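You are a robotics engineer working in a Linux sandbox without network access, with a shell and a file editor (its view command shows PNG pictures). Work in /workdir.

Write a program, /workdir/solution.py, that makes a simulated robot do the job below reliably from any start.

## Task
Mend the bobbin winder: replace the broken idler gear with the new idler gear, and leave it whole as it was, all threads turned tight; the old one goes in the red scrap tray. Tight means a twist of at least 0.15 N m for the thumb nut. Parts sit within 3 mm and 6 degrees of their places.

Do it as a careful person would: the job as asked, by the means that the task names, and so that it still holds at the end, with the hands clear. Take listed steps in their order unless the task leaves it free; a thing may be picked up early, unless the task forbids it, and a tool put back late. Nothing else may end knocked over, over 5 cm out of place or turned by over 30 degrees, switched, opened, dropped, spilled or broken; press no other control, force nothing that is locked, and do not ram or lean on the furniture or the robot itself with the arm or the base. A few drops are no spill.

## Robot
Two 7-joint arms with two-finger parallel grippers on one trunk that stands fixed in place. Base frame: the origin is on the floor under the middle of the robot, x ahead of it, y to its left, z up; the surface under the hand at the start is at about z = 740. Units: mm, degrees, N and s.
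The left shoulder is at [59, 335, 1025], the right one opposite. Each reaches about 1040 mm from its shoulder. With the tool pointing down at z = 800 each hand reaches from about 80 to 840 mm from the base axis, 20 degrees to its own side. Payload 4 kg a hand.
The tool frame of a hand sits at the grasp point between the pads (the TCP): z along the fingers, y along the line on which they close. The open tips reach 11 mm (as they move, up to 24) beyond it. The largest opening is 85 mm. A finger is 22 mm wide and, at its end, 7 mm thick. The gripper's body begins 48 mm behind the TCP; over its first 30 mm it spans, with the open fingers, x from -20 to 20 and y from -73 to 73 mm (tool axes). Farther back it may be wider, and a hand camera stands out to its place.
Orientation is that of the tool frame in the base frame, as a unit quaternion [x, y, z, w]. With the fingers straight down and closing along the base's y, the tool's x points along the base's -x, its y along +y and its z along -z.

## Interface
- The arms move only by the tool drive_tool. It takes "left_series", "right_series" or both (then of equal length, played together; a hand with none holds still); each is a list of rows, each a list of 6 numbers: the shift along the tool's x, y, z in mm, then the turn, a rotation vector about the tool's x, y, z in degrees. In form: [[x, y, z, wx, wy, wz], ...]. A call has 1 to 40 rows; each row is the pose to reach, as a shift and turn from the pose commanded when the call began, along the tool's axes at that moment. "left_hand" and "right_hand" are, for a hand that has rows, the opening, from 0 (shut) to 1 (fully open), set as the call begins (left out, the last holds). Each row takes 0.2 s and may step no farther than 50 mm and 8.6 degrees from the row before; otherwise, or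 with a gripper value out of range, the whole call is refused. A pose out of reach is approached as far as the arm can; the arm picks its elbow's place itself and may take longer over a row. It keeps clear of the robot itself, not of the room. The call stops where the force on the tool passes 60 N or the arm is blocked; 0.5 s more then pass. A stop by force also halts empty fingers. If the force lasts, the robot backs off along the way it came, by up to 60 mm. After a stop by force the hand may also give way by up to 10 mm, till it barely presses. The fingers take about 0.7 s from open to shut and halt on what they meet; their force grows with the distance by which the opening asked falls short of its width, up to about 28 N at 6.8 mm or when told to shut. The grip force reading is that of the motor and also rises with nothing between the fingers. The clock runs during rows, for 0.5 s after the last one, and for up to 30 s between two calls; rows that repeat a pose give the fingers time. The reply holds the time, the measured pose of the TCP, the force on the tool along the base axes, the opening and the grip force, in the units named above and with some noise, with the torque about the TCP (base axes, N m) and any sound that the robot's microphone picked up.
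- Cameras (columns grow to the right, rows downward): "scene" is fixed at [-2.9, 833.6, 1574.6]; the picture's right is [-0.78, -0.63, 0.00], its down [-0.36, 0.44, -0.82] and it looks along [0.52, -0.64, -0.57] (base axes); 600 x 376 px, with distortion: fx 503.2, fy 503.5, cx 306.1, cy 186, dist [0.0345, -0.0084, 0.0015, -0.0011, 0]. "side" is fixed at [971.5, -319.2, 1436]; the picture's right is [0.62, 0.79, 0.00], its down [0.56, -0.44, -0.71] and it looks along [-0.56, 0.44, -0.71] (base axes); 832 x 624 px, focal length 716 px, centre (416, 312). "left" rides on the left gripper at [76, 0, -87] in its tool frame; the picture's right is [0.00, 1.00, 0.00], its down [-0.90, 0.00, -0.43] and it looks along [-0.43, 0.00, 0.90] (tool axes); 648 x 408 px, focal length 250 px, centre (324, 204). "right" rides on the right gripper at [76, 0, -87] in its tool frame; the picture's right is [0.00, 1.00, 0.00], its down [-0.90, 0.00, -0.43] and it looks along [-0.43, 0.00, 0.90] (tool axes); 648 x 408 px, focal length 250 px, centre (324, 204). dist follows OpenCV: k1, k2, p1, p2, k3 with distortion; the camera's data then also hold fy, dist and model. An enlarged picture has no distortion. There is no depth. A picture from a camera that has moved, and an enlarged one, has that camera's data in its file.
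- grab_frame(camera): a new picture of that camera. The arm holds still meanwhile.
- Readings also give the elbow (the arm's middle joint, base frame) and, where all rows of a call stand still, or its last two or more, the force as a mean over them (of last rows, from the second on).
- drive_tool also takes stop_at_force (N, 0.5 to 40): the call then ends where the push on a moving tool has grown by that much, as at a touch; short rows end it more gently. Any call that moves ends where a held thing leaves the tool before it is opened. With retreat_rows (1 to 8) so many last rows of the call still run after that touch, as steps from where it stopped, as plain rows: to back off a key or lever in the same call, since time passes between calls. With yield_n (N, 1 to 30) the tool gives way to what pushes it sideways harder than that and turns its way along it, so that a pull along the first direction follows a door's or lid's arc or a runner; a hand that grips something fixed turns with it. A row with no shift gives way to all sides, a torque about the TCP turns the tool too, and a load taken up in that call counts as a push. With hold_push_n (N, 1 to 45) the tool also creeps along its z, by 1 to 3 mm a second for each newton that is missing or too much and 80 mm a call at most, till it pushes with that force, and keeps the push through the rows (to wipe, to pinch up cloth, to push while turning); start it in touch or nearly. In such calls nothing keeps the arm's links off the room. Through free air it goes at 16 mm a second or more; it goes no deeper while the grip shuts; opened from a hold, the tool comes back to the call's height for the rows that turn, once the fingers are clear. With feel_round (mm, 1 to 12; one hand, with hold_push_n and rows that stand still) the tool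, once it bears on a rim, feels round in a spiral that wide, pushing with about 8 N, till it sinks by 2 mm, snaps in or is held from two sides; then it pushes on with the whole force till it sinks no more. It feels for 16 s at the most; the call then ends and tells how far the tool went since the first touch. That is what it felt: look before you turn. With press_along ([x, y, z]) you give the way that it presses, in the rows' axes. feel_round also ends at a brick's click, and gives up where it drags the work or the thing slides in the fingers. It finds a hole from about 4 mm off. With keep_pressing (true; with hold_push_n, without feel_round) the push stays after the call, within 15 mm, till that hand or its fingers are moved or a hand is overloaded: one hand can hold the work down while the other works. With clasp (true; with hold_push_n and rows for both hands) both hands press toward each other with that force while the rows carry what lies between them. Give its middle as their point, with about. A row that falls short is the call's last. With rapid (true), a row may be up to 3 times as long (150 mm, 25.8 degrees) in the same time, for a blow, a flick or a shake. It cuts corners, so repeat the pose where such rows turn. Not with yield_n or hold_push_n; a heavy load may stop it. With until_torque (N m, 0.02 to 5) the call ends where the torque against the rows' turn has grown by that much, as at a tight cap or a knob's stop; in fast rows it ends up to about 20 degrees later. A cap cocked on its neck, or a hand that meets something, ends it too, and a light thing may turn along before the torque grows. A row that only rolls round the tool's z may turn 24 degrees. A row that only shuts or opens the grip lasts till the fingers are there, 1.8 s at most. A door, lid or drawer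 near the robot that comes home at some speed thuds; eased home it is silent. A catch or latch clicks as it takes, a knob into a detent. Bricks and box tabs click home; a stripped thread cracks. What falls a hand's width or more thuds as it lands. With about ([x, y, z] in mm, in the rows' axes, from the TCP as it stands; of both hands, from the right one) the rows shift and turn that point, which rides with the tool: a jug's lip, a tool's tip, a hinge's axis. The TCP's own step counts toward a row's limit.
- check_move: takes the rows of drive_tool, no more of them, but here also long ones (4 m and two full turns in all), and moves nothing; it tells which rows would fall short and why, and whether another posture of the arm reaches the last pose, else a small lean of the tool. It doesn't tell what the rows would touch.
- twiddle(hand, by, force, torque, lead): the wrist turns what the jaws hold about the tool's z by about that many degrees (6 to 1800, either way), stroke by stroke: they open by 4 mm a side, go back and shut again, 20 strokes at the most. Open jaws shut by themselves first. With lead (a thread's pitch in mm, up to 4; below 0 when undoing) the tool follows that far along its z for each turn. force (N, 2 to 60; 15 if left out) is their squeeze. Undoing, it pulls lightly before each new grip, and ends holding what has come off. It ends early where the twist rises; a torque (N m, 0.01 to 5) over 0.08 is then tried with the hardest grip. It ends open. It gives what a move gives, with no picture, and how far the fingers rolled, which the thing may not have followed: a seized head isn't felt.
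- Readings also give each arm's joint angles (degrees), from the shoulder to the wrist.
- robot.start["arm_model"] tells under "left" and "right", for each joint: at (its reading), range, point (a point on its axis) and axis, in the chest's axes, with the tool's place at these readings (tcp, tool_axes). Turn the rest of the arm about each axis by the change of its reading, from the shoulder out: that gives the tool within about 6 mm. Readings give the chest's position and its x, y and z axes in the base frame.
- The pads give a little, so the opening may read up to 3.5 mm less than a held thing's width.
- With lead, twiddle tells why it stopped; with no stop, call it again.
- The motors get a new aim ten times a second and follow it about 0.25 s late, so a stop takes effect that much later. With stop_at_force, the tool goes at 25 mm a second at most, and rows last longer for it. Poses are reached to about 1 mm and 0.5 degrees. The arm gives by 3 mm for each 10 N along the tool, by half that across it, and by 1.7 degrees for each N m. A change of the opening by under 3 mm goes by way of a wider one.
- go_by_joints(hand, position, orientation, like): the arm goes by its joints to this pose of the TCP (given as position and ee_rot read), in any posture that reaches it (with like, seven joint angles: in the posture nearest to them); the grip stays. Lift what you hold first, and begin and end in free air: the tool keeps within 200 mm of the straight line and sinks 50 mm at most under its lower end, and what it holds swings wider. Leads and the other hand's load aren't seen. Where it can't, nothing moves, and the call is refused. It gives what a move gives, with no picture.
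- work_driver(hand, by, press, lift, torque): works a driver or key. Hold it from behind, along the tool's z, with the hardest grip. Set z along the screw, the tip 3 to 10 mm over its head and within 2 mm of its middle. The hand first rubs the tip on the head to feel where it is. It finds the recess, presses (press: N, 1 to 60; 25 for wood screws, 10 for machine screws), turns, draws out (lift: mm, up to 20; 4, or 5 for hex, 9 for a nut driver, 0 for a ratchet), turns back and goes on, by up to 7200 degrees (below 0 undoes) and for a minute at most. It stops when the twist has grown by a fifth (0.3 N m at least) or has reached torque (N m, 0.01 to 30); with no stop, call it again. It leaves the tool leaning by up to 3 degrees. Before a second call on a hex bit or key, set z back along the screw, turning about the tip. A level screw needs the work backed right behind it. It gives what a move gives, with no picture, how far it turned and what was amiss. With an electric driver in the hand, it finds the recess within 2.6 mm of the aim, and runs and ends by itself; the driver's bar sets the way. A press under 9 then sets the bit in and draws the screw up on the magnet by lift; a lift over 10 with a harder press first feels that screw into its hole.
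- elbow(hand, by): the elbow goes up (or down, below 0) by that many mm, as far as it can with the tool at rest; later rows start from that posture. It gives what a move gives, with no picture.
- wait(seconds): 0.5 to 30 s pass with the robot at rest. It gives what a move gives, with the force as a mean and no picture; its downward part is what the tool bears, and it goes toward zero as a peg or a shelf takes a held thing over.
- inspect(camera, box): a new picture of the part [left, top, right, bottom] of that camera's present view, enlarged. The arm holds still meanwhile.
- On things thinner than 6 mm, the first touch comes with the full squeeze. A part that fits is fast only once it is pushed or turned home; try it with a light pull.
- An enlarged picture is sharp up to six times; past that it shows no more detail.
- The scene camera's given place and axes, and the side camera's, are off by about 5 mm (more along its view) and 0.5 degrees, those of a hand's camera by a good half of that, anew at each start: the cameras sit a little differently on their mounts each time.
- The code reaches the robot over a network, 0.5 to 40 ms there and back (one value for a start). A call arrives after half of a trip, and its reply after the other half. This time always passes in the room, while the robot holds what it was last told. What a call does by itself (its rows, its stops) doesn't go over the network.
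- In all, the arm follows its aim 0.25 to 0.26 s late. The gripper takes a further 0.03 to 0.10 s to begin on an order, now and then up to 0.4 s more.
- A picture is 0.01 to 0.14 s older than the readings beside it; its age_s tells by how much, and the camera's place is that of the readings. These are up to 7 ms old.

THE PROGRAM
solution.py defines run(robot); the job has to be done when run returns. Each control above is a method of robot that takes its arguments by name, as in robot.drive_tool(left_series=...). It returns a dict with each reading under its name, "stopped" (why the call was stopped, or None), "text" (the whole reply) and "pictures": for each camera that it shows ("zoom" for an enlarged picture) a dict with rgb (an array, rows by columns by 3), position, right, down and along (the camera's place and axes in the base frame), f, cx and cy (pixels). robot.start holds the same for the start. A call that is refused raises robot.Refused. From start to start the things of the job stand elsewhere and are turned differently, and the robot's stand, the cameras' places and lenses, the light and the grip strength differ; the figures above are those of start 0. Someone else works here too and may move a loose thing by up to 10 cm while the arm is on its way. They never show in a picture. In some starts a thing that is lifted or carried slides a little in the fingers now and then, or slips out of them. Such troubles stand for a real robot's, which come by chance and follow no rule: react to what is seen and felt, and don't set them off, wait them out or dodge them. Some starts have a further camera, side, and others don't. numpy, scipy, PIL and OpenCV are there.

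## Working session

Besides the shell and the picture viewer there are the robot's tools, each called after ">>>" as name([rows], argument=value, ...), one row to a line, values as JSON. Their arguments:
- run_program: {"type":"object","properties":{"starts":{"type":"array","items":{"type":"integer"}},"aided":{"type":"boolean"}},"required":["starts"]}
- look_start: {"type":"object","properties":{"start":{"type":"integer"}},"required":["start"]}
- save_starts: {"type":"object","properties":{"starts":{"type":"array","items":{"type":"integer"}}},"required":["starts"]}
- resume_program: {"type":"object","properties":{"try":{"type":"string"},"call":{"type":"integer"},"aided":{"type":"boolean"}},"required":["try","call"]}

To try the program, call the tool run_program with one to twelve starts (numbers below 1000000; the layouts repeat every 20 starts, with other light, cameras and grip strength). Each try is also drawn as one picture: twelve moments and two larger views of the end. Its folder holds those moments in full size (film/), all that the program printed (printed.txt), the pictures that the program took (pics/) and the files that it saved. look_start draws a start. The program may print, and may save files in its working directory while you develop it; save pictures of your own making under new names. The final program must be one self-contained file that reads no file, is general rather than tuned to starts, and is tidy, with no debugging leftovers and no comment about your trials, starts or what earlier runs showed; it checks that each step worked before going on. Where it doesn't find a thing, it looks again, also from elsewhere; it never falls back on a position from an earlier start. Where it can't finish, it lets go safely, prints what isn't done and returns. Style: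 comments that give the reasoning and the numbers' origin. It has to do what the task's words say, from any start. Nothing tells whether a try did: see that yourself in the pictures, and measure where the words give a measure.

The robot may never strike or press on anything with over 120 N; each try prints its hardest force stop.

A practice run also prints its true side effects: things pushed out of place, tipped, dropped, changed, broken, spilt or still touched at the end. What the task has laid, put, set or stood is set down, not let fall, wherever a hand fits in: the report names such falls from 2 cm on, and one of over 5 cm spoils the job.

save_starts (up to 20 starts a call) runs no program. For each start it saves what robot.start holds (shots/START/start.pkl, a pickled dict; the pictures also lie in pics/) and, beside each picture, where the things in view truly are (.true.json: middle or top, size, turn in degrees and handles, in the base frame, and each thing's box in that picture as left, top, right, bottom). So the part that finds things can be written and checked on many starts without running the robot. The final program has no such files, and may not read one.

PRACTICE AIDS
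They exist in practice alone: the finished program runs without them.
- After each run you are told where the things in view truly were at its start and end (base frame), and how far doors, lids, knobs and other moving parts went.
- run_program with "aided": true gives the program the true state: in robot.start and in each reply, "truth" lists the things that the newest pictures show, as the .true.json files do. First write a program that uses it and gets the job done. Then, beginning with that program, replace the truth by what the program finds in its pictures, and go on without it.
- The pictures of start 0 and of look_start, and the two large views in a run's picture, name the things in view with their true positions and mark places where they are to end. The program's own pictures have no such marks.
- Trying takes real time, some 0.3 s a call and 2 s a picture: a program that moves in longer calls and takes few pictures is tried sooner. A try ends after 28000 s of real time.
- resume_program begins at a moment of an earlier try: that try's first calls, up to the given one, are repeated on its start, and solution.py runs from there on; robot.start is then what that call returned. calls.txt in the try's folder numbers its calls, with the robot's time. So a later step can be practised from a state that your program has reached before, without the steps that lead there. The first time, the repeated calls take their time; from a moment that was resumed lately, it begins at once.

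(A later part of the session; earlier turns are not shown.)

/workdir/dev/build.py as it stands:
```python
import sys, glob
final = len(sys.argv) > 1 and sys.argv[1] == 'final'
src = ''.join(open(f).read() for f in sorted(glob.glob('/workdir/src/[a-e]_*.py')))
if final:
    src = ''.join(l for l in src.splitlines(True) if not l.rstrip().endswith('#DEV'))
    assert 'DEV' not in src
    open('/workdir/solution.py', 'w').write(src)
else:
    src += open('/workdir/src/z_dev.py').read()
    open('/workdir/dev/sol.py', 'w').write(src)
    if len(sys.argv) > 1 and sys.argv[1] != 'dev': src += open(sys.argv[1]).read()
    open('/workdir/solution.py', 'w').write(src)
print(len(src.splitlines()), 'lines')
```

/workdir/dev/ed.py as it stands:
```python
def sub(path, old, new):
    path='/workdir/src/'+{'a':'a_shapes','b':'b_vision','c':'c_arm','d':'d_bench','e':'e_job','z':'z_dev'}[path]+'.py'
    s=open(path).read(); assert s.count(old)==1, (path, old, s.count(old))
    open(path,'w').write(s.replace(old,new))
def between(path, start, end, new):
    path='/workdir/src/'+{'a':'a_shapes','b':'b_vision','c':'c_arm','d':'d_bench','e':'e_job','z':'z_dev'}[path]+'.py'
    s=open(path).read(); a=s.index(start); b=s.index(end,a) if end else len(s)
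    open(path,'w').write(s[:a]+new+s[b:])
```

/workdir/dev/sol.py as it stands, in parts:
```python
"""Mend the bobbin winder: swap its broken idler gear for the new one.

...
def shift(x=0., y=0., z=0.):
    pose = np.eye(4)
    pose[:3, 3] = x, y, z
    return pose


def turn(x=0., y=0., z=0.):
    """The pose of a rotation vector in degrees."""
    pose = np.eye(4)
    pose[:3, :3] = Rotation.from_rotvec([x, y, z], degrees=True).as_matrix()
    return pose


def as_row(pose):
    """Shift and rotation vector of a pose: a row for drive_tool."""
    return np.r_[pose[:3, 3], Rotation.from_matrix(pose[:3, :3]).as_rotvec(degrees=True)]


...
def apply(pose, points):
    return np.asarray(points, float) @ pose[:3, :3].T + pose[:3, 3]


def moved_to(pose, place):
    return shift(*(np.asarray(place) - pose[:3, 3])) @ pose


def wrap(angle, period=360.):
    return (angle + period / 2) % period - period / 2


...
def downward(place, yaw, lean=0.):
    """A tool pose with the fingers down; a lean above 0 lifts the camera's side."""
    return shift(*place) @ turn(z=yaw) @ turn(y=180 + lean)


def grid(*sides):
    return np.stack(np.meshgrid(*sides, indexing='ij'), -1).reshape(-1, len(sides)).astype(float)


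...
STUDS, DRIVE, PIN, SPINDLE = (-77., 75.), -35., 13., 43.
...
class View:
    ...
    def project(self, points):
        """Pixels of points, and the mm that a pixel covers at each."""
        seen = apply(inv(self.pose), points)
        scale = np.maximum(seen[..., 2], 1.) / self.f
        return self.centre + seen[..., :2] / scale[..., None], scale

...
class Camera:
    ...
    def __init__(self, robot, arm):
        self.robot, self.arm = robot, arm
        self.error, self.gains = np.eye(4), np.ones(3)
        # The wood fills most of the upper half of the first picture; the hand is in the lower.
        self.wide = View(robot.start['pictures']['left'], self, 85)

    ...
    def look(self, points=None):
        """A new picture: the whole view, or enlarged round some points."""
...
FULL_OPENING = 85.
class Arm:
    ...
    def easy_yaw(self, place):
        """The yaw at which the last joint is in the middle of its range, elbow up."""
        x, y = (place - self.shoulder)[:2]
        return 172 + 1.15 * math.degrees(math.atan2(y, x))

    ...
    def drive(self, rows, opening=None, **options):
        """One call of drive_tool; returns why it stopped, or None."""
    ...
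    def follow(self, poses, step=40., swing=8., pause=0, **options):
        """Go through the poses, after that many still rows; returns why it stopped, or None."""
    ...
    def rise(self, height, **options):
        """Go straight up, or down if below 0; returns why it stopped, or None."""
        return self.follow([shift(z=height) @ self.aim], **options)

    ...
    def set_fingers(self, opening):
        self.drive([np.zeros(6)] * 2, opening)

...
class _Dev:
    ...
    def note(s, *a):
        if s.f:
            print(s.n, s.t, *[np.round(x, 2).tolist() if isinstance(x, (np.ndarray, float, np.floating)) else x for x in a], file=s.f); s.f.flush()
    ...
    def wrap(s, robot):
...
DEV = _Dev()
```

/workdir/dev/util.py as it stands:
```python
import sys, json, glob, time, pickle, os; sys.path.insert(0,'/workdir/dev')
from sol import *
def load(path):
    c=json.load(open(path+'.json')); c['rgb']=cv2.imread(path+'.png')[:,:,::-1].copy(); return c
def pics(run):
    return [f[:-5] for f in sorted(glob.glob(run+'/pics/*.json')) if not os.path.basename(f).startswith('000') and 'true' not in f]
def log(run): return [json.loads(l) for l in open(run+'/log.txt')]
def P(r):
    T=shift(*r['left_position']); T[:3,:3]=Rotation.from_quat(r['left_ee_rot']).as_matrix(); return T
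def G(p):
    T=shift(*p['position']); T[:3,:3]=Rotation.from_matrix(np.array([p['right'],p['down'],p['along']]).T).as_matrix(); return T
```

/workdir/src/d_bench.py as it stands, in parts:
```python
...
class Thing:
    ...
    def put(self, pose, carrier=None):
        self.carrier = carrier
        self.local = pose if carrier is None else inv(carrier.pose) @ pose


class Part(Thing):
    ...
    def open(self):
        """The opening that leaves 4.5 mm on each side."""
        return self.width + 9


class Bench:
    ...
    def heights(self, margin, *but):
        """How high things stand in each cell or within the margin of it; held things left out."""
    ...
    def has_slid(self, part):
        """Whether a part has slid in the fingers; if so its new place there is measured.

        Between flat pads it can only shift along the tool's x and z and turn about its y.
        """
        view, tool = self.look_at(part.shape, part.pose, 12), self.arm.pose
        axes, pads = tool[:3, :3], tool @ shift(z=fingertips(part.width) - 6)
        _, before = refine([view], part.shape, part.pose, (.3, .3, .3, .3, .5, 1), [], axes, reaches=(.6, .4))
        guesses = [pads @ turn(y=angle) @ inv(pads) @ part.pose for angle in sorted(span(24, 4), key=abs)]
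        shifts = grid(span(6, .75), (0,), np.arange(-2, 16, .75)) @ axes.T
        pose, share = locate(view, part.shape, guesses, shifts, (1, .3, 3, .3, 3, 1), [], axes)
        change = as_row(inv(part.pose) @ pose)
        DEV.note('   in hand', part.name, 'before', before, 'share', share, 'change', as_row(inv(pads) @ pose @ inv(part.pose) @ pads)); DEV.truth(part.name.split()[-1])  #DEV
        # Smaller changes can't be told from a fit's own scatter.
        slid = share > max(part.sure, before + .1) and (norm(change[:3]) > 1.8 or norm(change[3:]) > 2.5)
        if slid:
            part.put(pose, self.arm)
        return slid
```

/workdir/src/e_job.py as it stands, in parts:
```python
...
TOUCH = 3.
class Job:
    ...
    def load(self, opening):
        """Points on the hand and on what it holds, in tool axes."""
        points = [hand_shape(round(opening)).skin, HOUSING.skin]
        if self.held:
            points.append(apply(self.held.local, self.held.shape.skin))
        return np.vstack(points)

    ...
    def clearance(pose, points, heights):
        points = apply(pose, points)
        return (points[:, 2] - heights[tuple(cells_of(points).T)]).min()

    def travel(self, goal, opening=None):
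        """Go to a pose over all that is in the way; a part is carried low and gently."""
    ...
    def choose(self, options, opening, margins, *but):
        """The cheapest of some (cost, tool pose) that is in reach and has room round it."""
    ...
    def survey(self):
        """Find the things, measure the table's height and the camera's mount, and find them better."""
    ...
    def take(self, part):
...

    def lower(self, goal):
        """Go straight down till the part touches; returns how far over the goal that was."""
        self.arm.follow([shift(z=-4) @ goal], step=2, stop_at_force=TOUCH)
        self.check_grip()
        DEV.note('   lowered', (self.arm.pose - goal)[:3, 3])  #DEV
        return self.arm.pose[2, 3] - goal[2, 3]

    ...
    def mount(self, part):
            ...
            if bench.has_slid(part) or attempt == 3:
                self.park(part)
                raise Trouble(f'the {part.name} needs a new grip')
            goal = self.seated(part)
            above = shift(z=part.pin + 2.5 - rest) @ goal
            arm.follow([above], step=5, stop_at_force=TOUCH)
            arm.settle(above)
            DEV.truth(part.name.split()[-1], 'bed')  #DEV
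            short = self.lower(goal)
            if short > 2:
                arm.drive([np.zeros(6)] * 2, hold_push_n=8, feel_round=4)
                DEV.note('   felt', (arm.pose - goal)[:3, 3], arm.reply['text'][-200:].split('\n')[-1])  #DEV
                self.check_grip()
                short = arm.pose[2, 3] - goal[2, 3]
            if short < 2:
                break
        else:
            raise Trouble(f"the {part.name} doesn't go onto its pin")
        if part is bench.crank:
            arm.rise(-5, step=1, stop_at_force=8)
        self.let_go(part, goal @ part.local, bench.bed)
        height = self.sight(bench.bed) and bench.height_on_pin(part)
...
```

View /tmp/m.jpg

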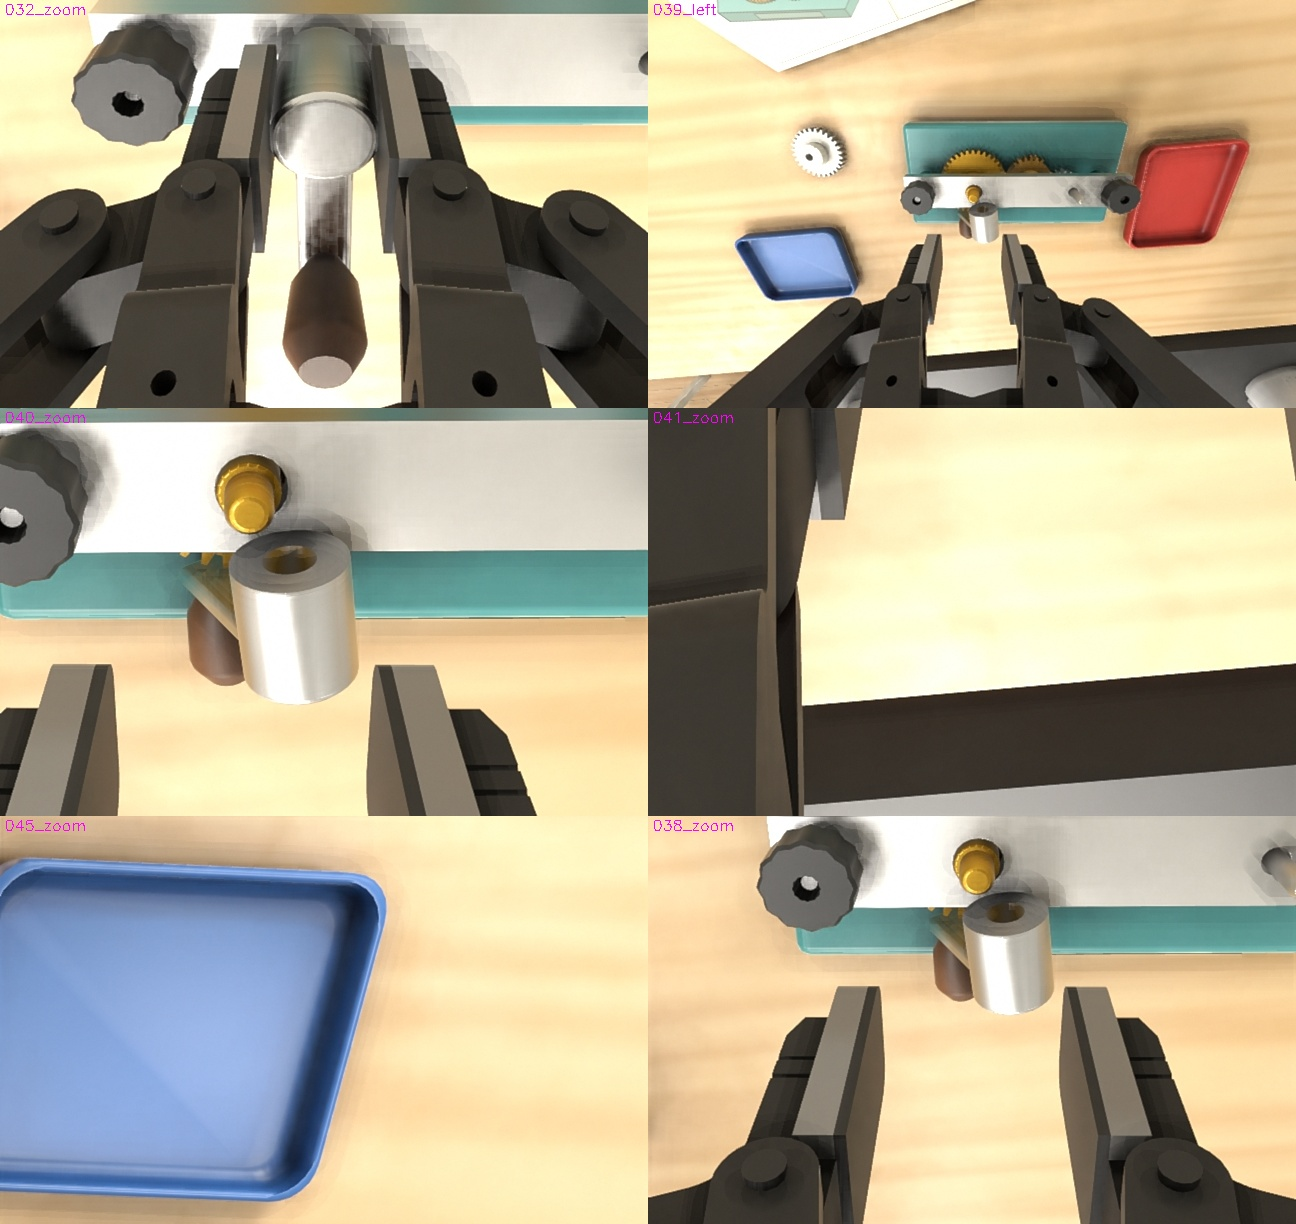

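```bash
cd /workdir && cat > /tmp/p2.py <<'EOF'
import sys; sys.path.insert(0,'/workdir/dev')
from ed import *
sub('d', """        change = as_row(inv(part.pose) @ pose)
        DEV.note('   in hand', part.name, 'before', before, 'share', share, 'change',""", """        (old, scale), (new, _) = (view.project(apply(way, part.shape.points)) for way in (part.pose, pose))
        DEV.note('   in hand', part.name, 'moved', (norm(new - old, axis=1) * scale).max(), 'before', before, 'share', share, 'change',""")
sub('d', """        # Smaller changes can't be told from a fit's own scatter.
        slid = share > max(part.sure, before + .1) and (norm(change[:3]) > 1.8 or norm(change[3:]) > 2.5)
""", """        # A fit scatters along the line of sight, so only what moves in the picture counts.
        slid = share > max(part.sure, before + .1) and (norm(new - old, axis=1) * scale).max() > 1.8
""")
sub('e', """    def lower(self, goal):
        \"\"\"Go straight down till the part touches; returns how far over the goal that was.\"\"\"
        self.arm.follow([shift(z=-4) @ goal], step=2, stop_at_force=TOUCH)
""", """    def lower(self, goal, force=TOUCH):
        \"\"\"Go straight down till the part touches; returns how far over the goal that was.\"\"\"
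        self.arm.follow([shift(z=-4) @ goal], step=2, stop_at_force=force)
""")
sub('e', """            short = self.lower(goal)
            if short > 2:
                arm.drive(""", """            short = self.lower(goal)
            if short > 2:
                # A firmer push lets the pin's chamfer draw in what is up to 1 mm off.
                short = self.lower(goal, 3 * TOUCH)
            if short > 2:
                arm.drive(""")
EOF
python3 /tmp/p2.py
cat > dev/x4.py <<'EOF'


def run(robot):
    robot = DEV.wrap(robot)
    job = Job(robot); B = job.bench; arm = job.arm
    rng = np.random.default_rng(int(abs(np.array(robot.start['pictures']['left']['rgb'], float).sum())) % 100000)
    cases = []
    def around(place, size):
        views = []
        for side in (-115, 0, 115):
            yaw = arm.easy_yaw(place) + side
            pose = job.choose([(h + abs(m), downward(place, yaw + m) @ shift(0, 0, -h)) for h in (90, 110, 130) for m in (0, -20, 20)], FULL_OPENING, (20,))
            if pose is None: continue
            job.travel(pose, FULL_OPENING)
            views.append(job.camera.look(None if size is None else grid((-size, size), (-size, size), (-size, size)) + place).k)
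        return views
    def drop(part, key, u, v):
        job.take(part)
        here = apply(B.bed.pose, (u, v, 0))
        goal = shift(here[0] - part.pose[0, 3], here[1] - part.pose[1, 3], 0) @ moved_to(turn(z=rng.uniform(-30, 30)) @ arm.aim, arm.aim[:3, 3])
        goal = shift(z=part.sag + rng.uniform(0, 10) - job.clearance(goal, job.load(part.open), B.heights(part.sag))) @ goal
        job.travel(goal)
        last = part.pose
        arm.set_fingers(60); part.put(None); arm.rise(60)
        wide = around(np.r_[last[:2, 3], B.table + 30], None)
        T = [t for t in DEV.last['truth'] if t['name'] == key and 'centre' in t]
        T.sort(key=lambda t: norm(np.array(t['centre'][:2]) - last[:2, 3]))
        DEV.note('dropped', part.name, DEV.pose(last), T[:1])
        close = around(np.array(T[0]['centre'], float), part.shape.radius + 12) if T else []
        cases.append(dict(name=part.name, index=B.things.index(part), last=last, truth=T[:1], wide=wide, close=close, poses=[t.pose for t in B.things], carriers=[B.things.index(t.carrier) if t.carrier in B.things else None for t in B.things], table=B.table, error=job.camera.error, gains=job.camera.gains, leaflet=B.leaflet.astype(np.float16), shoulder=arm.shoulder, front=job.front))
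        _pickle.dump(cases, open('cases.pkl', 'wb'))
    try:
        job.survey()
        side = rng.choice([-1, 1])
        drop(B.crank, 'crank', DRIVE + rng.uniform(-25, 25), -abs(rng.normal(0, 35)) * (1 if rng.random() < .75 else -1))
        drop(B.new, 'idler gear', rng.uniform(30, 90), side * rng.uniform(10, 60))
    except Exception:
        import traceback; DEV.note('CRASH', traceback.format_exc()[-600:]); print('CRASH')
    arm.rise(50); DEV.note('END')
    DEV.close()
EOF
python3 dev/build.py dev/x4.py
```

```text
1439 lines
```

>>> run_program(starts=[132,133,134,135,136,137,138,139,140,141,142,143], aided=true)

```text
start 132: the program ran to its end; ended at 93 s after 70 calls; force stops 0; side effects: none; picture: runs/016_start132/film.png
truly, at the start (base frame, mm): bobbin winder bed middle [364.0, 108.0, 773.0], turned -55.0 degrees; drive gear middle [344.0, 136.0, 784.0], turned -55.0 degrees; spindle gear middle [388.0, 72.0, 787.0], turned -55.0 degrees; idler gear middle [367.0, 509.0, 751.0], turned 64.0 degrees; bridge plate middle [363.0, 109.0, 790.0], turned -55.0 degrees; thumb nut middle [320.0, 171.0, 802.0], turned -55.0 degrees; thumb nut middle [407.0, 46.0, 802.0], turned -55.0 degrees; crank middle [330.0, 127.0, 820.0], turned -55.0 degrees; broken idler gear middle [371.0, 97.0, 773.0], turned -55.0 degrees; red scrap tray top [476.0, -74.0, 744.0], turned 89.0 degrees; scrap tray middle [476.0, -74.0, 748.0], turned -91.0 degrees; bobbin winder leaflet middle [690.0, 189.0, 873.0], turned -98.0 degrees; spares dish middle [397.0, 410.0, 748.0], turned -90.0 degrees
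truly, at the end (base frame, mm): bobbin winder bed middle [364.0, 108.0, 773.0], turned -55.0 degrees; drive gear middle [344.0, 136.0, 784.0], turned -55.0 degrees; spindle gear middle [388.0, 72.0, 787.0], turned -55.0 degrees; idler gear middle [450.0, 64.0, 773.0], turned 44.0 degrees; bridge plate middle [363.0, 109.0, 790.0], turned -55.0 degrees; thumb nut middle [320.0, 171.0, 802.0], turned -55.0 degrees; thumb nut middle [407.0, 46.0, 802.0], turned -55.0 degrees; crank middle [322.0, 98.0, 788.0], turned -64.0 degrees; broken idler gear middle [371.0, 97.0, 773.0], turned -55.0 degrees; red scrap tray top [476.0, -74.0, 744.0], turned 89.0 degrees; scrap tray middle [476.0, -74.0, 748.0], turned -91.0 degrees; bobbin winder leaflet middle [690.0, 189.0, 873.0], turned -98.0 degrees; spares dish middle [397.0, 410.0, 748.0], turned -90.0 degrees

start 133: the program ran to its end; ended at 92 s after 69 calls; force stops 0; side effects: none; picture: runs/016_start133/film.png
truly, at the start (base frame, mm): bobbin winder bed middle [459.0, 82.0, 773.0], turned -113.0 degrees; drive gear middle [473.0, 114.0, 784.0], turned -113.0 degrees; spindle gear middle [442.0, 43.0, 787.0], turned -113.0 degrees; idler gear middle [455.0, 251.0, 751.0], turned -20.0 degrees; bridge plate middle [459.0, 83.0, 790.0], turned -113.0 degrees; thumb nut middle [489.0, 153.0, 802.0], turned -113.0 degrees; thumb nut middle [430.0, 13.0, 802.0], turned -113.0 degrees; crank middle [457.0, 121.0, 820.0], turned -113.0 degrees; broken idler gear middle [454.0, 70.0, 773.0], turned -113.0 degrees; red scrap tray top [538.0, -103.0, 744.0], turned 82.0 degrees; spares dish middle [446.0, 363.0, 748.0], turned -87.0 degrees; scrap tray middle [538.0, -103.0, 748.0],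 turned -98.0 degrees; bobbin winder leaflet middle [728.0, 166.0, 873.0], turned -85.0 degrees
truly, at the end (base frame, mm): bobbin winder bed middle [459.0, 82.0, 773.0], turned -113.0 degrees; drive gear middle [473.0, 114.0, 784.0], turned -112.0 degrees; spindle gear middle [442.0, 43.0, 787.0], turned -113.0 degrees; idler gear middle [374.0, 42.0, 762.0], turned 0.0 degrees; bridge plate middle [459.0, 83.0, 790.0], turned -113.0 degrees; thumb nut middle [489.0, 153.0, 802.0], turned -113.0 degrees; thumb nut middle [430.0, 13.0, 802.0], turned -113.0 degrees; crank middle [415.0, 120.0, 762.0], turned -92.0 degrees; broken idler gear middle [454.0, 70.0, 773.0], turned -113.0 degrees; red scrap tray top [538.0, -103.0, 744.0], turned 82.0 degrees; scrap tray middle [538.0, -103.0, 748.0], turned -98.0 degrees; spares dish middle [446.0, 363.0, 748.0], turned -87.0 degrees; bobbin winder leaflet middle [728.0, 166.0, 873.0], turned -85.0 degrees

start 134: the program ran to its end; ended at 84 s after 59 calls; force stops 0; side effects: none; picture: runs/016_start134/film.png
truly, at the start (base frame, mm): bobbin winder bed middle [320.0, 106.0, 773.0], turned -136.0 degrees; drive gear middle [345.0, 130.0, 784.0], turned -136.0 degrees; spindle gear middle [289.0, 76.0, 787.0], turned -136.0 degrees; idler gear middle [427.0, 285.0, 751.0], turned -57.0 degrees; bridge plate middle [321.0, 107.0, 790.0], turned -136.0 degrees; thumb nut middle [375.0, 159.0, 802.0], turned -136.0 degrees; thumb nut middle [266.0, 54.0, 802.0], turned -136.0 degrees; crank middle [333.0, 142.0, 820.0], turned -136.0 degrees; broken idler gear middle [310.0, 97.0, 773.0], turned -136.0 degrees; red scrap tray top [500.0, 121.0, 744.0], turned -9.0 degrees; spares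 dish middle [387.0, 418.0, 748.0], turned -96.0 degrees; bobbin winder leaflet middle [696.0, 185.0, 873.0], turned -96.0 degrees; scrap tray middle [500.0, 121.0, 748.0], turned 171.0 degrees
truly, at the end (base frame, mm): bobbin winder bed middle [320.0, 106.0, 773.0], turned -136.0 degrees; drive gear middle [345.0, 130.0, 784.0], turned -136.0 degrees; spindle gear middle [289.0, 76.0, 787.0], turned -136.0 degrees; idler gear middle [291.0, 30.0, 773.0], turned -61.0 degrees; bridge plate middle [321.0, 107.0, 790.0], turned -136.0 degrees; thumb nut middle [375.0, 159.0, 802.0], turned -136.0 degrees; thumb nut middle [266.0, 54.0, 802.0], turned -136.0 degrees; crank middle [293.0, 308.0, 750.0], turned -3.0 degrees; broken idler gear middle [310.0, 97.0, 773.0], turned -136.0 degrees; red scrap tray top [500.0, 121.0, 744.0], turned -9.0 degrees; scrap tray middle [500.0, 121.0, 748.0], turned 171.0 degrees; spares dish middle [387.0, 418.0, 748.0], turned -96.0 degrees; bobbin winder leaflet middle [696.0, 185.0, 873.0], turned -96.0 degrees

start 135: the program ran to its end; ended at 78 s after 58 calls; force stops 0; side effects: none; picture: runs/016_start135/film.png
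truly, at the start (base frame, mm): bobbin winder bed middle [452.0, 115.0, 773.0], turned -42.0 degrees; drive gear middle [426.0, 138.0, 784.0], turned -42.0 degrees; spindle gear middle [484.0, 86.0, 787.0], turned -42.0 degrees; idler gear middle [266.0, 246.0, 751.0], turned 154.0 degrees; bridge plate middle [451.0, 115.0, 790.0], turned -42.0 degrees; thumb nut middle [394.0, 166.0, 802.0], turned -42.0 degrees; thumb nut middle [508.0, 65.0, 802.0], turned -42.0 degrees; crank middle [414.0, 125.0, 820.0], turned -42.0 degrees; broken idler gear middle [461.0, 106.0, 773.0], turned -42.0 degrees; red scrap tray top [475.0, -77.0, 744.0], turned 88.0 degrees; scrap tray middle [475.0, -77.0, 748.0], turned -92.0 degrees; bobbin winder leaflet middle [706.0, 162.0, 873.0], turned -83.0 degrees; spares dish middle [428.0, 428.0, 748.0], turned -90.0 degrees
truly, at the end (base frame, mm): bobbin winder bed middle [452.0, 115.0, 773.0], turned -42.0 degrees; drive gear middle [425.0, 138.0, 784.0], turned -41.0 degrees; spindle gear middle [484.0, 86.0, 787.0], turned -42.0 degrees; idler gear middle [278.0, 181.0, 751.0], turned 162.0 degrees; bridge plate middle [451.0, 115.0, 790.0], turned -42.0 degrees; thumb nut middle [394.0, 166.0, 802.0], turned -42.0 degrees; thumb nut middle [508.0, 65.0, 802.0], turned -42.0 degrees; crank middle [430.0, 99.0, 789.0], turned -28.0 degrees; broken idler gear middle [461.0, 106.0, 773.0], turned -42.0 degrees; red scrap tray top [475.0, -77.0, 744.0], turned 88.0 degrees; spares dish middle [428.0, 428.0, 748.0], turned -90.0 degrees; scrap tray middle [475.0, -77.0, 748.0], turned -92.0 degrees; bobbin winder leaflet middle [706.0, 162.0, 873.0], turned -83.0 degrees
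CRASH

start 136: the program ran to its end; ended at 54 s after 54 calls; force stops 0; side effects: none; picture: runs/016_start136/film.png
truly, at the start (base frame, mm): bobbin winder bed middle [484.0, 196.0, 773.0], turned -98.0 degrees; drive gear middle [489.0, 231.0, 784.0], turned -98.0 degrees; spindle gear middle [478.0, 153.0, 787.0], turned -98.0 degrees; idler gear middle [478.0, 355.0, 751.0], turned -78.0 degrees; bridge plate middle [484.0, 197.0, 790.0], turned -98.0 degrees; thumb nut middle [494.0, 272.0, 802.0], turned -98.0 degrees; thumb nut middle [474.0, 122.0, 802.0], turned -98.0 degrees; crank middle [472.0, 233.0, 820.0], turned -98.0 degrees; broken idler gear middle [482.0, 183.0, 773.0], turned -98.0 degrees; red scrap tray top [573.0, -12.0, 744.0], turned 69.0 degrees; scrap tray middle [573.0, -12.0, 748.0], turned -111.0 degrees; spares dish middle [533.0, 427.0, 748.0], turned -79.0 degrees; bobbin winder leaflet middle [793.0, 189.0, 873.0], turned -79.0 degrees
truly, at the end (base frame, mm): bobbin winder bed middle [484.0, 196.0, 773.0], turned -98.0 degrees; drive gear middle [488.0, 231.0, 784.0], turned -98.0 degrees; spindle gear middle [478.0, 153.0, 787.0], turned -98.0 degrees; idler gear middle [478.0, 355.0, 751.0], turned -78.0 degrees; bridge plate middle [484.0, 197.0, 790.0], turned -98.0 degrees; thumb nut middle [494.0, 272.0, 802.0], turned -98.0 degrees; thumb nut middle [474.0, 122.0, 802.0], turned -98.0 degrees; crank middle [408.0, 198.0, 750.0], turned 134.0 degrees; broken idler gear middle [482.0, 183.0, 773.0], turned -98.0 degrees; red scrap tray top [573.0, -12.0, 744.0], turned 69.0 degrees; spares dish middle [533.0, 427.0, 748.0], turned -79.0 degrees; scrap tray middle [573.0, -12.0,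 748.0], turned -111.0 degrees; bobbin winder leaflet middle [793.0, 189.0, 873.0], turned -79.0 degrees
CRASH

start 137: the program ran to its end; ended at 104 s after 67 calls; force stops 0; side effects: none; picture: runs/016_start137/film.png
truly, at the start (base frame, mm): bobbin winder bed middle [495.0, 138.0, 773.0], turned -74.0 degrees; drive gear middle [485.0, 171.0, 784.0], turned -74.0 degrees; spindle gear middle [507.0, 97.0, 787.0], turned -74.0 degrees; idler gear middle [302.0, 144.0, 751.0], turned 74.0 degrees; bridge plate middle [495.0, 139.0, 790.0], turned -74.0 degrees; thumb nut middle [473.0, 212.0, 802.0], turned -74.0 degrees; thumb nut middle [516.0, 66.0, 802.0], turned -74.0 degrees; crank middle [469.0, 167.0, 820.0], turned -74.0 degrees; broken idler gear middle [498.0, 125.0, 773.0], turned -74.0 degrees; red scrap tray top [542.0, -137.0, 744.0], turned 81.0 degrees; spares dish middle [459.0, 365.0, 748.0], turned -85.0 degrees; bobbin winder leaflet middle [725.0, 127.0, 873.0], turned -89.0 degrees; scrap tray middle [542.0, -137.0, 748.0], turned -99.0 degrees
truly, at the end (base frame, mm): bobbin winder bed middle [495.0, 138.0, 773.0], turned -74.0 degrees; drive gear middle [485.0, 172.0, 784.0], turned -74.0 degrees; spindle gear middle [507.0, 97.0, 787.0], turned -74.0 degrees; idler gear middle [547.0, 93.0, 773.0], turned 74.0 degrees; bridge plate middle [495.0, 139.0, 790.0], turned -74.0 degrees; thumb nut middle [473.0, 212.0, 802.0], turned -74.0 degrees; thumb nut middle [516.0, 66.0, 802.0], turned -74.0 degrees; crank middle [412.0, 146.0, 763.0], turned -73.0 degrees; broken idler gear middle [498.0, 125.0, 773.0], turned -74.0 degrees; red scrap tray top [542.0, -137.0, 744.0], turned 81.0 degrees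; bobbin winder leaflet middle [725.0, 127.0, 873.0], turned -89.0 degrees; scrap tray middle [542.0, -137.0, 748.0], turned -99.0 degrees; spares dish middle [459.0, 365.0, 748.0], turned -85.0 degrees

start 138: the program ran to its end; ended at 102 s after 65 calls; force stops 0; side effects: none; picture: runs/016_start138/film.png
truly, at the start (base frame, mm): bobbin winder bed middle [467.0, -63.0, 773.0], turned -89.0 degrees; drive gear middle [466.0, -28.0, 784.0], turned -89.0 degrees; spindle gear middle [468.0, -106.0, 787.0], turned -89.0 degrees; idler gear middle [432.0, 98.0, 751.0], turned 0.0 degrees; bridge plate middle [467.0, -62.0, 790.0], turned -89.0 degrees; thumb nut middle [466.0, 14.0, 802.0], turned -89.0 degrees; thumb nut middle [468.0, -138.0, 802.0], turned -89.0 degrees; crank middle [450.0, -29.0, 820.0], turned -89.0 degrees; broken idler gear middle [467.0, -76.0, 773.0], turned -89.0 degrees; red scrap tray top [582.0, -188.0, 744.0], turned 92.0 degrees; spares dish middle [497.0, 310.0, 748.0], turned -90.0 degrees; scrap tray middle [582.0, -188.0, 748.0], turned -88.0 degrees; bobbin winder leaflet middle [777.0, 69.0, 873.0], turned -84.0 degrees
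truly, at the end (base frame, mm): bobbin winder bed middle [467.0, -63.0, 773.0], turned -89.0 degrees; drive gear middle [467.0, -29.0, 784.0], turned -89.0 degrees; spindle gear middle [467.0, -106.0, 787.0], turned -89.0 degrees; idler gear middle [534.0, -116.0, 755.0], turned -79.0 degrees; bridge plate middle [467.0, -62.0, 790.0], turned -89.0 degrees; thumb nut middle [466.0, 14.0, 802.0], turned -89.0 degrees; thumb nut middle [468.0, -138.0, 802.0], turned -89.0 degrees; crank middle [327.0, -60.0, 754.0], turned -74.0 degrees; broken idler gear middle [467.0, -76.0, 773.0], turned -89.0 degrees; red scrap tray top [582.0, -188.0, 744.0], turned 92.0 degrees; scrap tray middle [582.0, -188.0, 748.0], turned -88.0 degrees; bobbin winder leaflet middle [777.0, 69.0, 873.0], turned -84.0 degrees

start 139: the program ran to its end; ended at 103 s after 65 calls; force stops 0; side effects: none; picture: runs/016_start139/film.png
truly, at the start (base frame, mm): bobbin winder bed middle [535.0, 120.0, 773.0], turned -128.0 degrees; drive gear middle [556.0, 147.0, 784.0], turned -128.0 degrees; spindle gear middle [509.0, 86.0, 787.0], turned -128.0 degrees; idler gear middle [372.0, 272.0, 751.0], turned 10.0 degrees; bridge plate middle [536.0, 120.0, 790.0], turned -128.0 degrees; thumb nut middle [582.0, 181.0, 802.0], turned -128.0 degrees; thumb nut middle [489.0, 60.0, 802.0], turned -128.0 degrees; crank middle [543.0, 157.0, 820.0], turned -128.0 degrees; broken idler gear middle [527.0, 109.0, 773.0], turned -128.0 degrees; red scrap tray top [532.0, -81.0, 744.0], turned -56.0 degrees; spares dish middle [504.0, 307.0, 748.0], turned -91.0 degrees; scrap tray middle [532.0, -81.0, 748.0], turned 124.0 degrees
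truly, at the end (base frame, mm): bobbin winder bed middle [535.0, 120.0, 773.0], turned -128.0 degrees; drive gear middle [556.0, 148.0, 784.0], turned -128.0 degrees; spindle gear middle [509.0, 86.0, 787.0], turned -128.0 degrees; idler gear middle [359.0, 108.0, 755.0], turned 162.0 degrees; bridge plate middle [536.0, 120.0, 790.0], turned -128.0 degrees; thumb nut middle [582.0, 181.0, 802.0], turned -128.0 degrees; thumb nut middle [489.0, 60.0, 802.0], turned -128.0 degrees; crank middle [489.0, 201.0, 750.0], turned -126.0 degrees; broken idler gear middle [527.0, 109.0, 773.0], turned -128.0 degrees; red scrap tray top [532.0, -81.0, 744.0], turned -56.0 degrees; spares dish middle [504.0, 307.0, 748.0], turned -91.0 degrees; scrap tray middle [532.0, -81.0, 748.0], turned 124.0 degrees; bobbin winder leaflet middle [800.0, 60.0, 873.0], turned -95.0 degrees

start 140: the program ran to its end; ended at 93 s after 68 calls; force stops 0; side effects: none; picture: runs/016_start140/film.png
truly, at the start (base frame, mm): bobbin winder bed middle [549.0, 115.0, 773.0], turned -106.0 degrees; drive gear middle [558.0, 149.0, 784.0], turned -106.0 degrees; spindle gear middle [537.0, 74.0, 787.0], turned -106.0 degrees; idler gear middle [410.0, 50.0, 751.0], turned -7.0 degrees; bridge plate middle [549.0, 116.0, 790.0], turned -106.0 degrees; thumb nut middle [569.0, 189.0, 802.0], turned -106.0 degrees; thumb nut middle [529.0, 43.0, 802.0], turned -106.0 degrees; crank middle [542.0, 153.0, 820.0], turned -106.0 degrees; broken idler gear middle [545.0, 102.0, 773.0], turned -106.0 degrees; red scrap tray top [585.0, -158.0, 744.0], turned 100.0 degrees; scrap tray middle [585.0, -158.0, 748.0], turned -80.0 degrees; spares dish middle [533.0, 361.0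, 748.0], turned -101.0 degrees; bobbin winder leaflet middle [782.0, 143.0, 873.0], turned -86.0 degrees
truly, at the end (base frame, mm): bobbin winder bed middle [549.0, 115.0, 773.0], turned -106.0 degrees; drive gear middle [559.0, 149.0, 784.0], turned -105.0 degrees; spindle gear middle [537.0, 74.0, 787.0], turned -106.0 degrees; idler gear middle [634.0, 18.0, 751.0], turned 115.0 degrees; bridge plate middle [549.0, 116.0, 790.0], turned -106.0 degrees; thumb nut middle [569.0, 189.0, 802.0], turned -106.0 degrees; thumb nut middle [529.0, 43.0, 802.0], turned -106.0 degrees; crank middle [469.0, 177.0, 750.0], turned 22.0 degrees; broken idler gear middle [545.0, 102.0, 773.0], turned -106.0 degrees; red scrap tray top [585.0, -158.0, 744.0], turned 100.0 degrees; bobbin winder leaflet middle [782.0, 143.0, 873.0], turned -86.0 degrees; scrap tray middle [585.0, -158.0, 748.0], turned -80.0 degrees; spares dish middle [533.0, 361.0, 748.0], turned -101.0 degrees

start 141: the program ran to its end; ended at 94 s after 67 calls; force stops 0; side effects: none; picture: runs/016_start141/film.png
truly, at the start (base frame, mm): bobbin winder bed middle [464.0, 72.0, 773.0], turned -61.0 degrees; drive gear middle [447.0, 102.0, 784.0], turned -61.0 degrees; spindle gear middle [484.0, 34.0, 787.0], turned -61.0 degrees; idler gear middle [308.0, 206.0, 751.0], turned -27.0 degrees; bridge plate middle [463.0, 73.0, 790.0], turned -61.0 degrees; thumb nut middle [427.0, 139.0, 802.0], turned -61.0 degrees; thumb nut middle [500.0, 6.0, 802.0], turned -61.0 degrees; crank middle [432.0, 94.0, 820.0], turned -61.0 degrees; broken idler gear middle [470.0, 60.0, 773.0], turned -61.0 degrees; red scrap tray top [487.0, -193.0, 744.0], turned 81.0 degrees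; scrap tray middle [487.0, -193.0, 748.0], turned -99.0 degrees; spares dish middle [410.0, 311.0, 748.0], turned -101.0 degrees; bobbin winder leaflet middle [693.0, 111.0, 873.0], turned -90.0 degrees
truly, at the end (base frame, mm): bobbin winder bed middle [464.0, 72.0, 773.0], turned -61.0 degrees; drive gear middle [447.0, 102.0, 784.0], turned -62.0 degrees; spindle gear middle [484.0, 34.0, 787.0], turned -61.0 degrees; idler gear middle [480.0, -70.0, 751.0], turned -128.0 degrees; bridge plate middle [463.0, 73.0, 790.0], turned -61.0 degrees; thumb nut middle [427.0, 139.0, 802.0], turned -61.0 degrees; thumb nut middle [500.0, 6.0, 802.0], turned -61.0 degrees; crank middle [359.0, 116.0, 750.0], turned 65.0 degrees; broken idler gear middle [470.0, 60.0, 773.0], turned -61.0 degrees; red scrap tray top [487.0, -193.0, 744.0], turned 81.0 degrees; scrap tray middle [487.0, -193.0, 748.0], turned -99.0 degrees; bobbin winder leaflet middle [693.0, 111.0, 873.0], turned -90.0 degrees; spares dish middle [410.0, 311.0, 748.0], turned -101.0 degrees

start 142: the program ran to its end; ended at 86 s after 65 calls; force stops 0; side effects: none; picture: runs/016_start142/film.png
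truly, at the start (base frame, mm): bobbin winder bed middle [388.0, 82.0, 773.0], turned -108.0 degrees; drive gear middle [399.0, 115.0, 784.0], turned -108.0 degrees; spindle gear middle [375.0, 41.0, 787.0], turned -108.0 degrees; idler gear middle [358.0, 296.0, 751.0], turned 100.0 degrees; bridge plate middle [389.0, 83.0, 790.0], turned -108.0 degrees; thumb nut middle [413.0, 155.0, 802.0], turned -108.0 degrees; thumb nut middle [365.0, 10.0, 802.0], turned -108.0 degrees; crank middle [384.0, 120.0, 820.0], turned -108.0 degrees; broken idler gear middle [384.0, 69.0, 773.0], turned -108.0 degrees; red scrap tray top [534.0, -111.0, 744.0], turned 96.0 degrees; spares dish middle [472.0, 371.0, 748.0], turned -103.0 degrees; scrap tray middle [534.0, -111.0, 748.0], turned -84.0 degrees; bobbin winder leaflet middle [719.0, 152.0, 873.0], turned -94.0 degrees
truly, at the end (base frame, mm): bobbin winder bed middle [388.0, 82.0, 773.0], turned -108.0 degrees; drive gear middle [400.0, 115.0, 784.0], turned -108.0 degrees; spindle gear middle [375.0, 41.0, 787.0], turned -108.0 degrees; idler gear middle [160.0, -82.0, 57.0], turned -90.0 degrees; bridge plate middle [389.0, 83.0, 790.0], turned -108.0 degrees; thumb nut middle [413.0, 155.0, 802.0], turned -108.0 degrees; thumb nut middle [365.0, 10.0, 802.0], turned -108.0 degrees; crank middle [272.0, 178.0, 750.0], turned 116.0 degrees; broken idler gear middle [384.0, 69.0, 773.0], turned -108.0 degrees; red scrap tray top [534.0, -111.0, 744.0], turned 96.0 degrees; scrap tray middle [534.0, -111.0, 748.0], turned -84.0 degrees; spares dish middle [472.0, 371.0, 748.0], turned -103.0 degrees; bobbin winder leaflet middle [719.0, 152.0, 873.0], turned -94.0 degrees

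start 143: the program ran to its end; ended at 91 s after 67 calls; force stops 0; side effects: none; picture: runs/016_start143/film.png
truly, at the start (base frame, mm): bobbin winder bed middle [466.0, 69.0, 773.0], turned -97.0 degrees; drive gear middle [470.0, 103.0, 784.0], turned -97.0 degrees; spindle gear middle [460.0, 26.0, 787.0], turned -97.0 degrees; idler gear middle [508.0, 242.0, 751.0], turned 124.0 degrees; bridge plate middle [466.0, 70.0, 790.0], turned -97.0 degrees; thumb nut middle [475.0, 145.0, 802.0], turned -97.0 degrees; thumb nut middle [457.0, -6.0, 802.0], turned -97.0 degrees; crank middle [454.0, 106.0, 820.0], turned -97.0 degrees; broken idler gear middle [464.0, 56.0, 773.0], turned -97.0 degrees; red scrap tray top [420.0, -96.0, 744.0], turned -2.0 degrees; scrap tray middle [420.0, -96.0, 748.0], turned 178.0 degrees; spares dish middle [387.0, 311.0, 748.0], turned -92.0 degrees; bobbin winder leaflet middle [703.0, 58.0, 873.0], turned -81.0 degrees
truly, at the end (base frame, mm): bobbin winder bed middle [466.0, 69.0, 773.0], turned -97.0 degrees; drive gear middle [470.0, 104.0, 784.0], turned -97.0 degrees; spindle gear middle [460.0, 26.0, 787.0], turned -97.0 degrees; idler gear middle [573.0, -15.0, 751.0], turned 146.0 degrees; bridge plate middle [466.0, 70.0, 790.0], turned -97.0 degrees; thumb nut middle [475.0, 145.0, 802.0], turned -97.0 degrees; thumb nut middle [457.0, -6.0, 802.0], turned -97.0 degrees; crank middle [416.0, 109.0, 762.0], turned -101.0 degrees; broken idler gear middle [464.0, 56.0, 773.0], turned -97.0 degrees; red scrap tray top [420.0, -96.0, 744.0], turned -2.0 degrees; bobbin winder leaflet middle [703.0, 58.0, 873.0], turned -81.0 degrees; scrap tray middle [420.0, -96.0, 748.0], turned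 178.0 degrees; spares dish middle [387.0, 311.0, 748.0], turned -92.0 degrees
```

```bash
cd /workdir && grep -h "dropped\|CRASH\|Error" runs/016_*/notes.txt | sed "s/'name'.*'centre'/'centre'/" | cut -c1-220; python3 - <<'EOF'
import sys; sys.path.insert(0,'/workdir/dev')
from util import *
ims=[]
for run in sorted(glob.glob('/workdir/runs/016*')):
    try: cases=pickle.load(open(run+'/cases.pkl','rb'))
    except OSError: continue
    p=pics(run)
    for c in cases[:1]:
        row=[cv2.resize(cv2.imread(p[k-1]+'.png')[:,60:-60],(264,204)) for k in c['close']]
        while len(row)<3: row.append(np.zeros((204,264,3),np.uint8))
        cv2.putText(row[0],run[-3:],(4,14),0,.5,(255,0,255),2)
        ims.append(np.hstack(row))
if len(ims)%2: ims.append(ims[0]*0)
cv2.imwrite('/tmp/m.jpg',np.vstack([np.hstack(ims[i:i+2]) for i in range(0,len(ims),2)]))
EOF
```

```text
41 50.7 dropped crank (351.8 113.0 834.1 | -64.1 t0.5) [{'centre': [322.0, 98.0, 788.0], 'size': [22.0, 55.0, 47.0], 'yaw': -64.0, 'tilt': 77, 'foot_top_z': [755.0, 820.0]}]
63 83.3 dropped new gear (450.2 63.5 828.8 | -24.3 t0.3) [{'centre': [450.0, 64.0, 773.0], 'size': [41.0, 41.0, 22.0], 'yaw': 44.0, 'tilt': 0, 'foot_top_z': [762.0, 784.0]}]
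40 52.1 dropped crank (450.3 115.0 832.8 | -118.1 t0.2) [{'centre': [422.0, 129.0, 766.0], 'size': [22.0, 55.0, 47.0], 'yaw': -117.0, 'tilt': 77, 'foot_top_z': [733.0, 798.0]}]
62 82.7 dropped new gear (379.3 37.2 817.5 | 26.7 t0.2) [{'centre': [374.0, 42.0, 762.0], 'size': [41.0, 41.0, 22.0], 'yaw': 0.0, 'tilt': 49, 'foot_top_z': [736.0, 789.0]}]
38 51.1 dropped crank (332.5 162.7 825.0 | -119.7 t0.4) [{'centre': [293.0, 308.0, 750.0], 'size': [22.0, 55.0, 47.0], 'yaw': -3.0, 'tilt': 90, 'foot_top_z': [737.0, 763.0]}]
52 74.3 dropped new gear (290.6 30.2 834.8 | -5.8 t0.3) [{'centre': [291.0, 30.0, 773.0], 'size': [41.0, 41.0, 22.0], 'yaw': -61.0, 'tilt': 0, 'foot_top_z': [762.0, 784.0]}]
46 60.9 dropped crank (444.1 127.3 827.5 | -25.4 t0.3) [{'centre': [430.0, 99.0, 789.0], 'size': [22.0, 55.0, 47.0], 'yaw': -28.0, 'tilt': 88, 'foot_top_z': [760.0, 818.0]}]
57 76.9 CRASH Traceback (most recent call last):
53 53.6 CRASH 5, 25), -abs(rng.normal(0, 35)) * (1 if rng.random() < .75 else -1))
40 65.7 dropped crank (437.4 146.5 790.6 | -86.8 t0.5) [{'centre': [409.0, 146.0, 762.0], 'size': [22.0, 55.0, 47.0], 'yaw': -74.0, 'tilt': 47, 'foot_top_z': [725.0, 798.0]}]
60 94.3 dropped new gear (543.9 92.7 835.3 | 5.6 t0.2) [{'centre': [547.0, 93.0, 773.0], 'size': [41.0, 41.0, 22.0], 'yaw': 74.0, 'tilt': 0, 'foot_top_z': [762.0, 784.0]}]
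38 61.6 dropped crank (426.8 -34.6 813.9 | -75.0 t0.5) [{'centre': [327.0, -60.0, 754.0], 'size': [22.0, 55.0, 47.0], 'yaw': -74.0, 'tilt': 152, 'foot_top_z': [720.0, 789.0]}]
58 91.3 dropped new gear (485.9 -112.1 830.0 | -26.9 t0.4) [{'centre': [534.0, -116.0, 755.0], 'size': [41.0, 41.0, 22.0], 'yaw': -79.0, 'tilt': 127, 'foot_top_z': [725.0, 785.0]}]
38 64.0 dropped crank (519.4 165.5 818.2 | -99.2 t0.1) [{'centre': [489.0, 201.0, 750.0], 'size': [22.0, 55.0, 47.0], 'yaw': -126.0, 'tilt': 90, 'foot_top_z': [737.0, 763.0]}]
58 93.1 dropped new gear (505.1 100.8 837.0 | -7.1 t0.3) [{'centre': [359.0, 108.0, 755.0], 'size': [41.0, 41.0, 22.0], 'yaw': 162.0, 'tilt': 131, 'foot_top_z': [727.0, 782.0]}]
39 51.5 dropped crank (529.4 144.1 833.8 | -81.3 t0.1) [{'centre': [469.0, 177.0, 750.0], 'size': [22.0, 55.0, 47.0], 'yaw': 22.0, 'tilt': 90, 'foot_top_z': [737.0, 763.0]}]
61 82.3 dropped new gear (578.8 34.1 816.8 | -1.9 t0.4) [{'centre': [634.0, 18.0, 751.0], 'size': [41.0, 41.0, 22.0], 'yaw': 115.0, 'tilt': 180, 'foot_top_z': [740.0, 762.0]}]
39 52.2 dropped crank (453.7 124.9 829.2 | -32.1 t0.1) [{'centre': [359.0, 116.0, 750.0], 'size': [22.0, 55.0, 47.0], 'yaw': 65.0, 'tilt': 90, 'foot_top_z': [737.0, 763.0]}]
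60 83.3 dropped new gear (456.0 -21.1 828.9 | 36.3 t0.2) [{'centre': [480.0, -70.0, 751.0], 'size': [41.0, 41.0, 22.0], 'yaw': -128.0, 'tilt': 0, 'foot_top_z': [740.0, 762.0]}]
44 55.1 dropped crank (362.9 132.6 827.9 | -123.2 t0.2) [{'centre': [272.0, 178.0, 750.0], 'size': [22.0, 55.0, 47.0], 'yaw': 116.0, 'tilt': 90, 'foot_top_z': [737.0, 763.0]}]
64 84.6 dropped new gear (313.9 29.2 825.0 | 21.7 t0.3) [{'centre': [160.0, -82.0, 57.0], 'size': [41.0, 41.0, 22.0], 'yaw': -90.0, 'tilt': 0, 'foot_top_z': [46.0, 68.0]}]
40 51.3 dropped crank (446.9 105.7 831.9 | -75.8 t0.1) [{'centre': [416.0, 109.0, 762.0], 'size': [22.0, 55.0, 47.0], 'yaw': -101.0, 'tilt': 90, 'foot_top_z': [735.0, 789.0]}]
60 81.0 dropped new gear (469.9 18.2 834.9 | 21.0 t0.2) [{'centre': [573.0, -15.0, 751.0], 'size': [41.0, 41.0, 22.0], 'yaw': 146.0, 'tilt': 0, 'foot_top_z': [740.0, 762.0]}]
```

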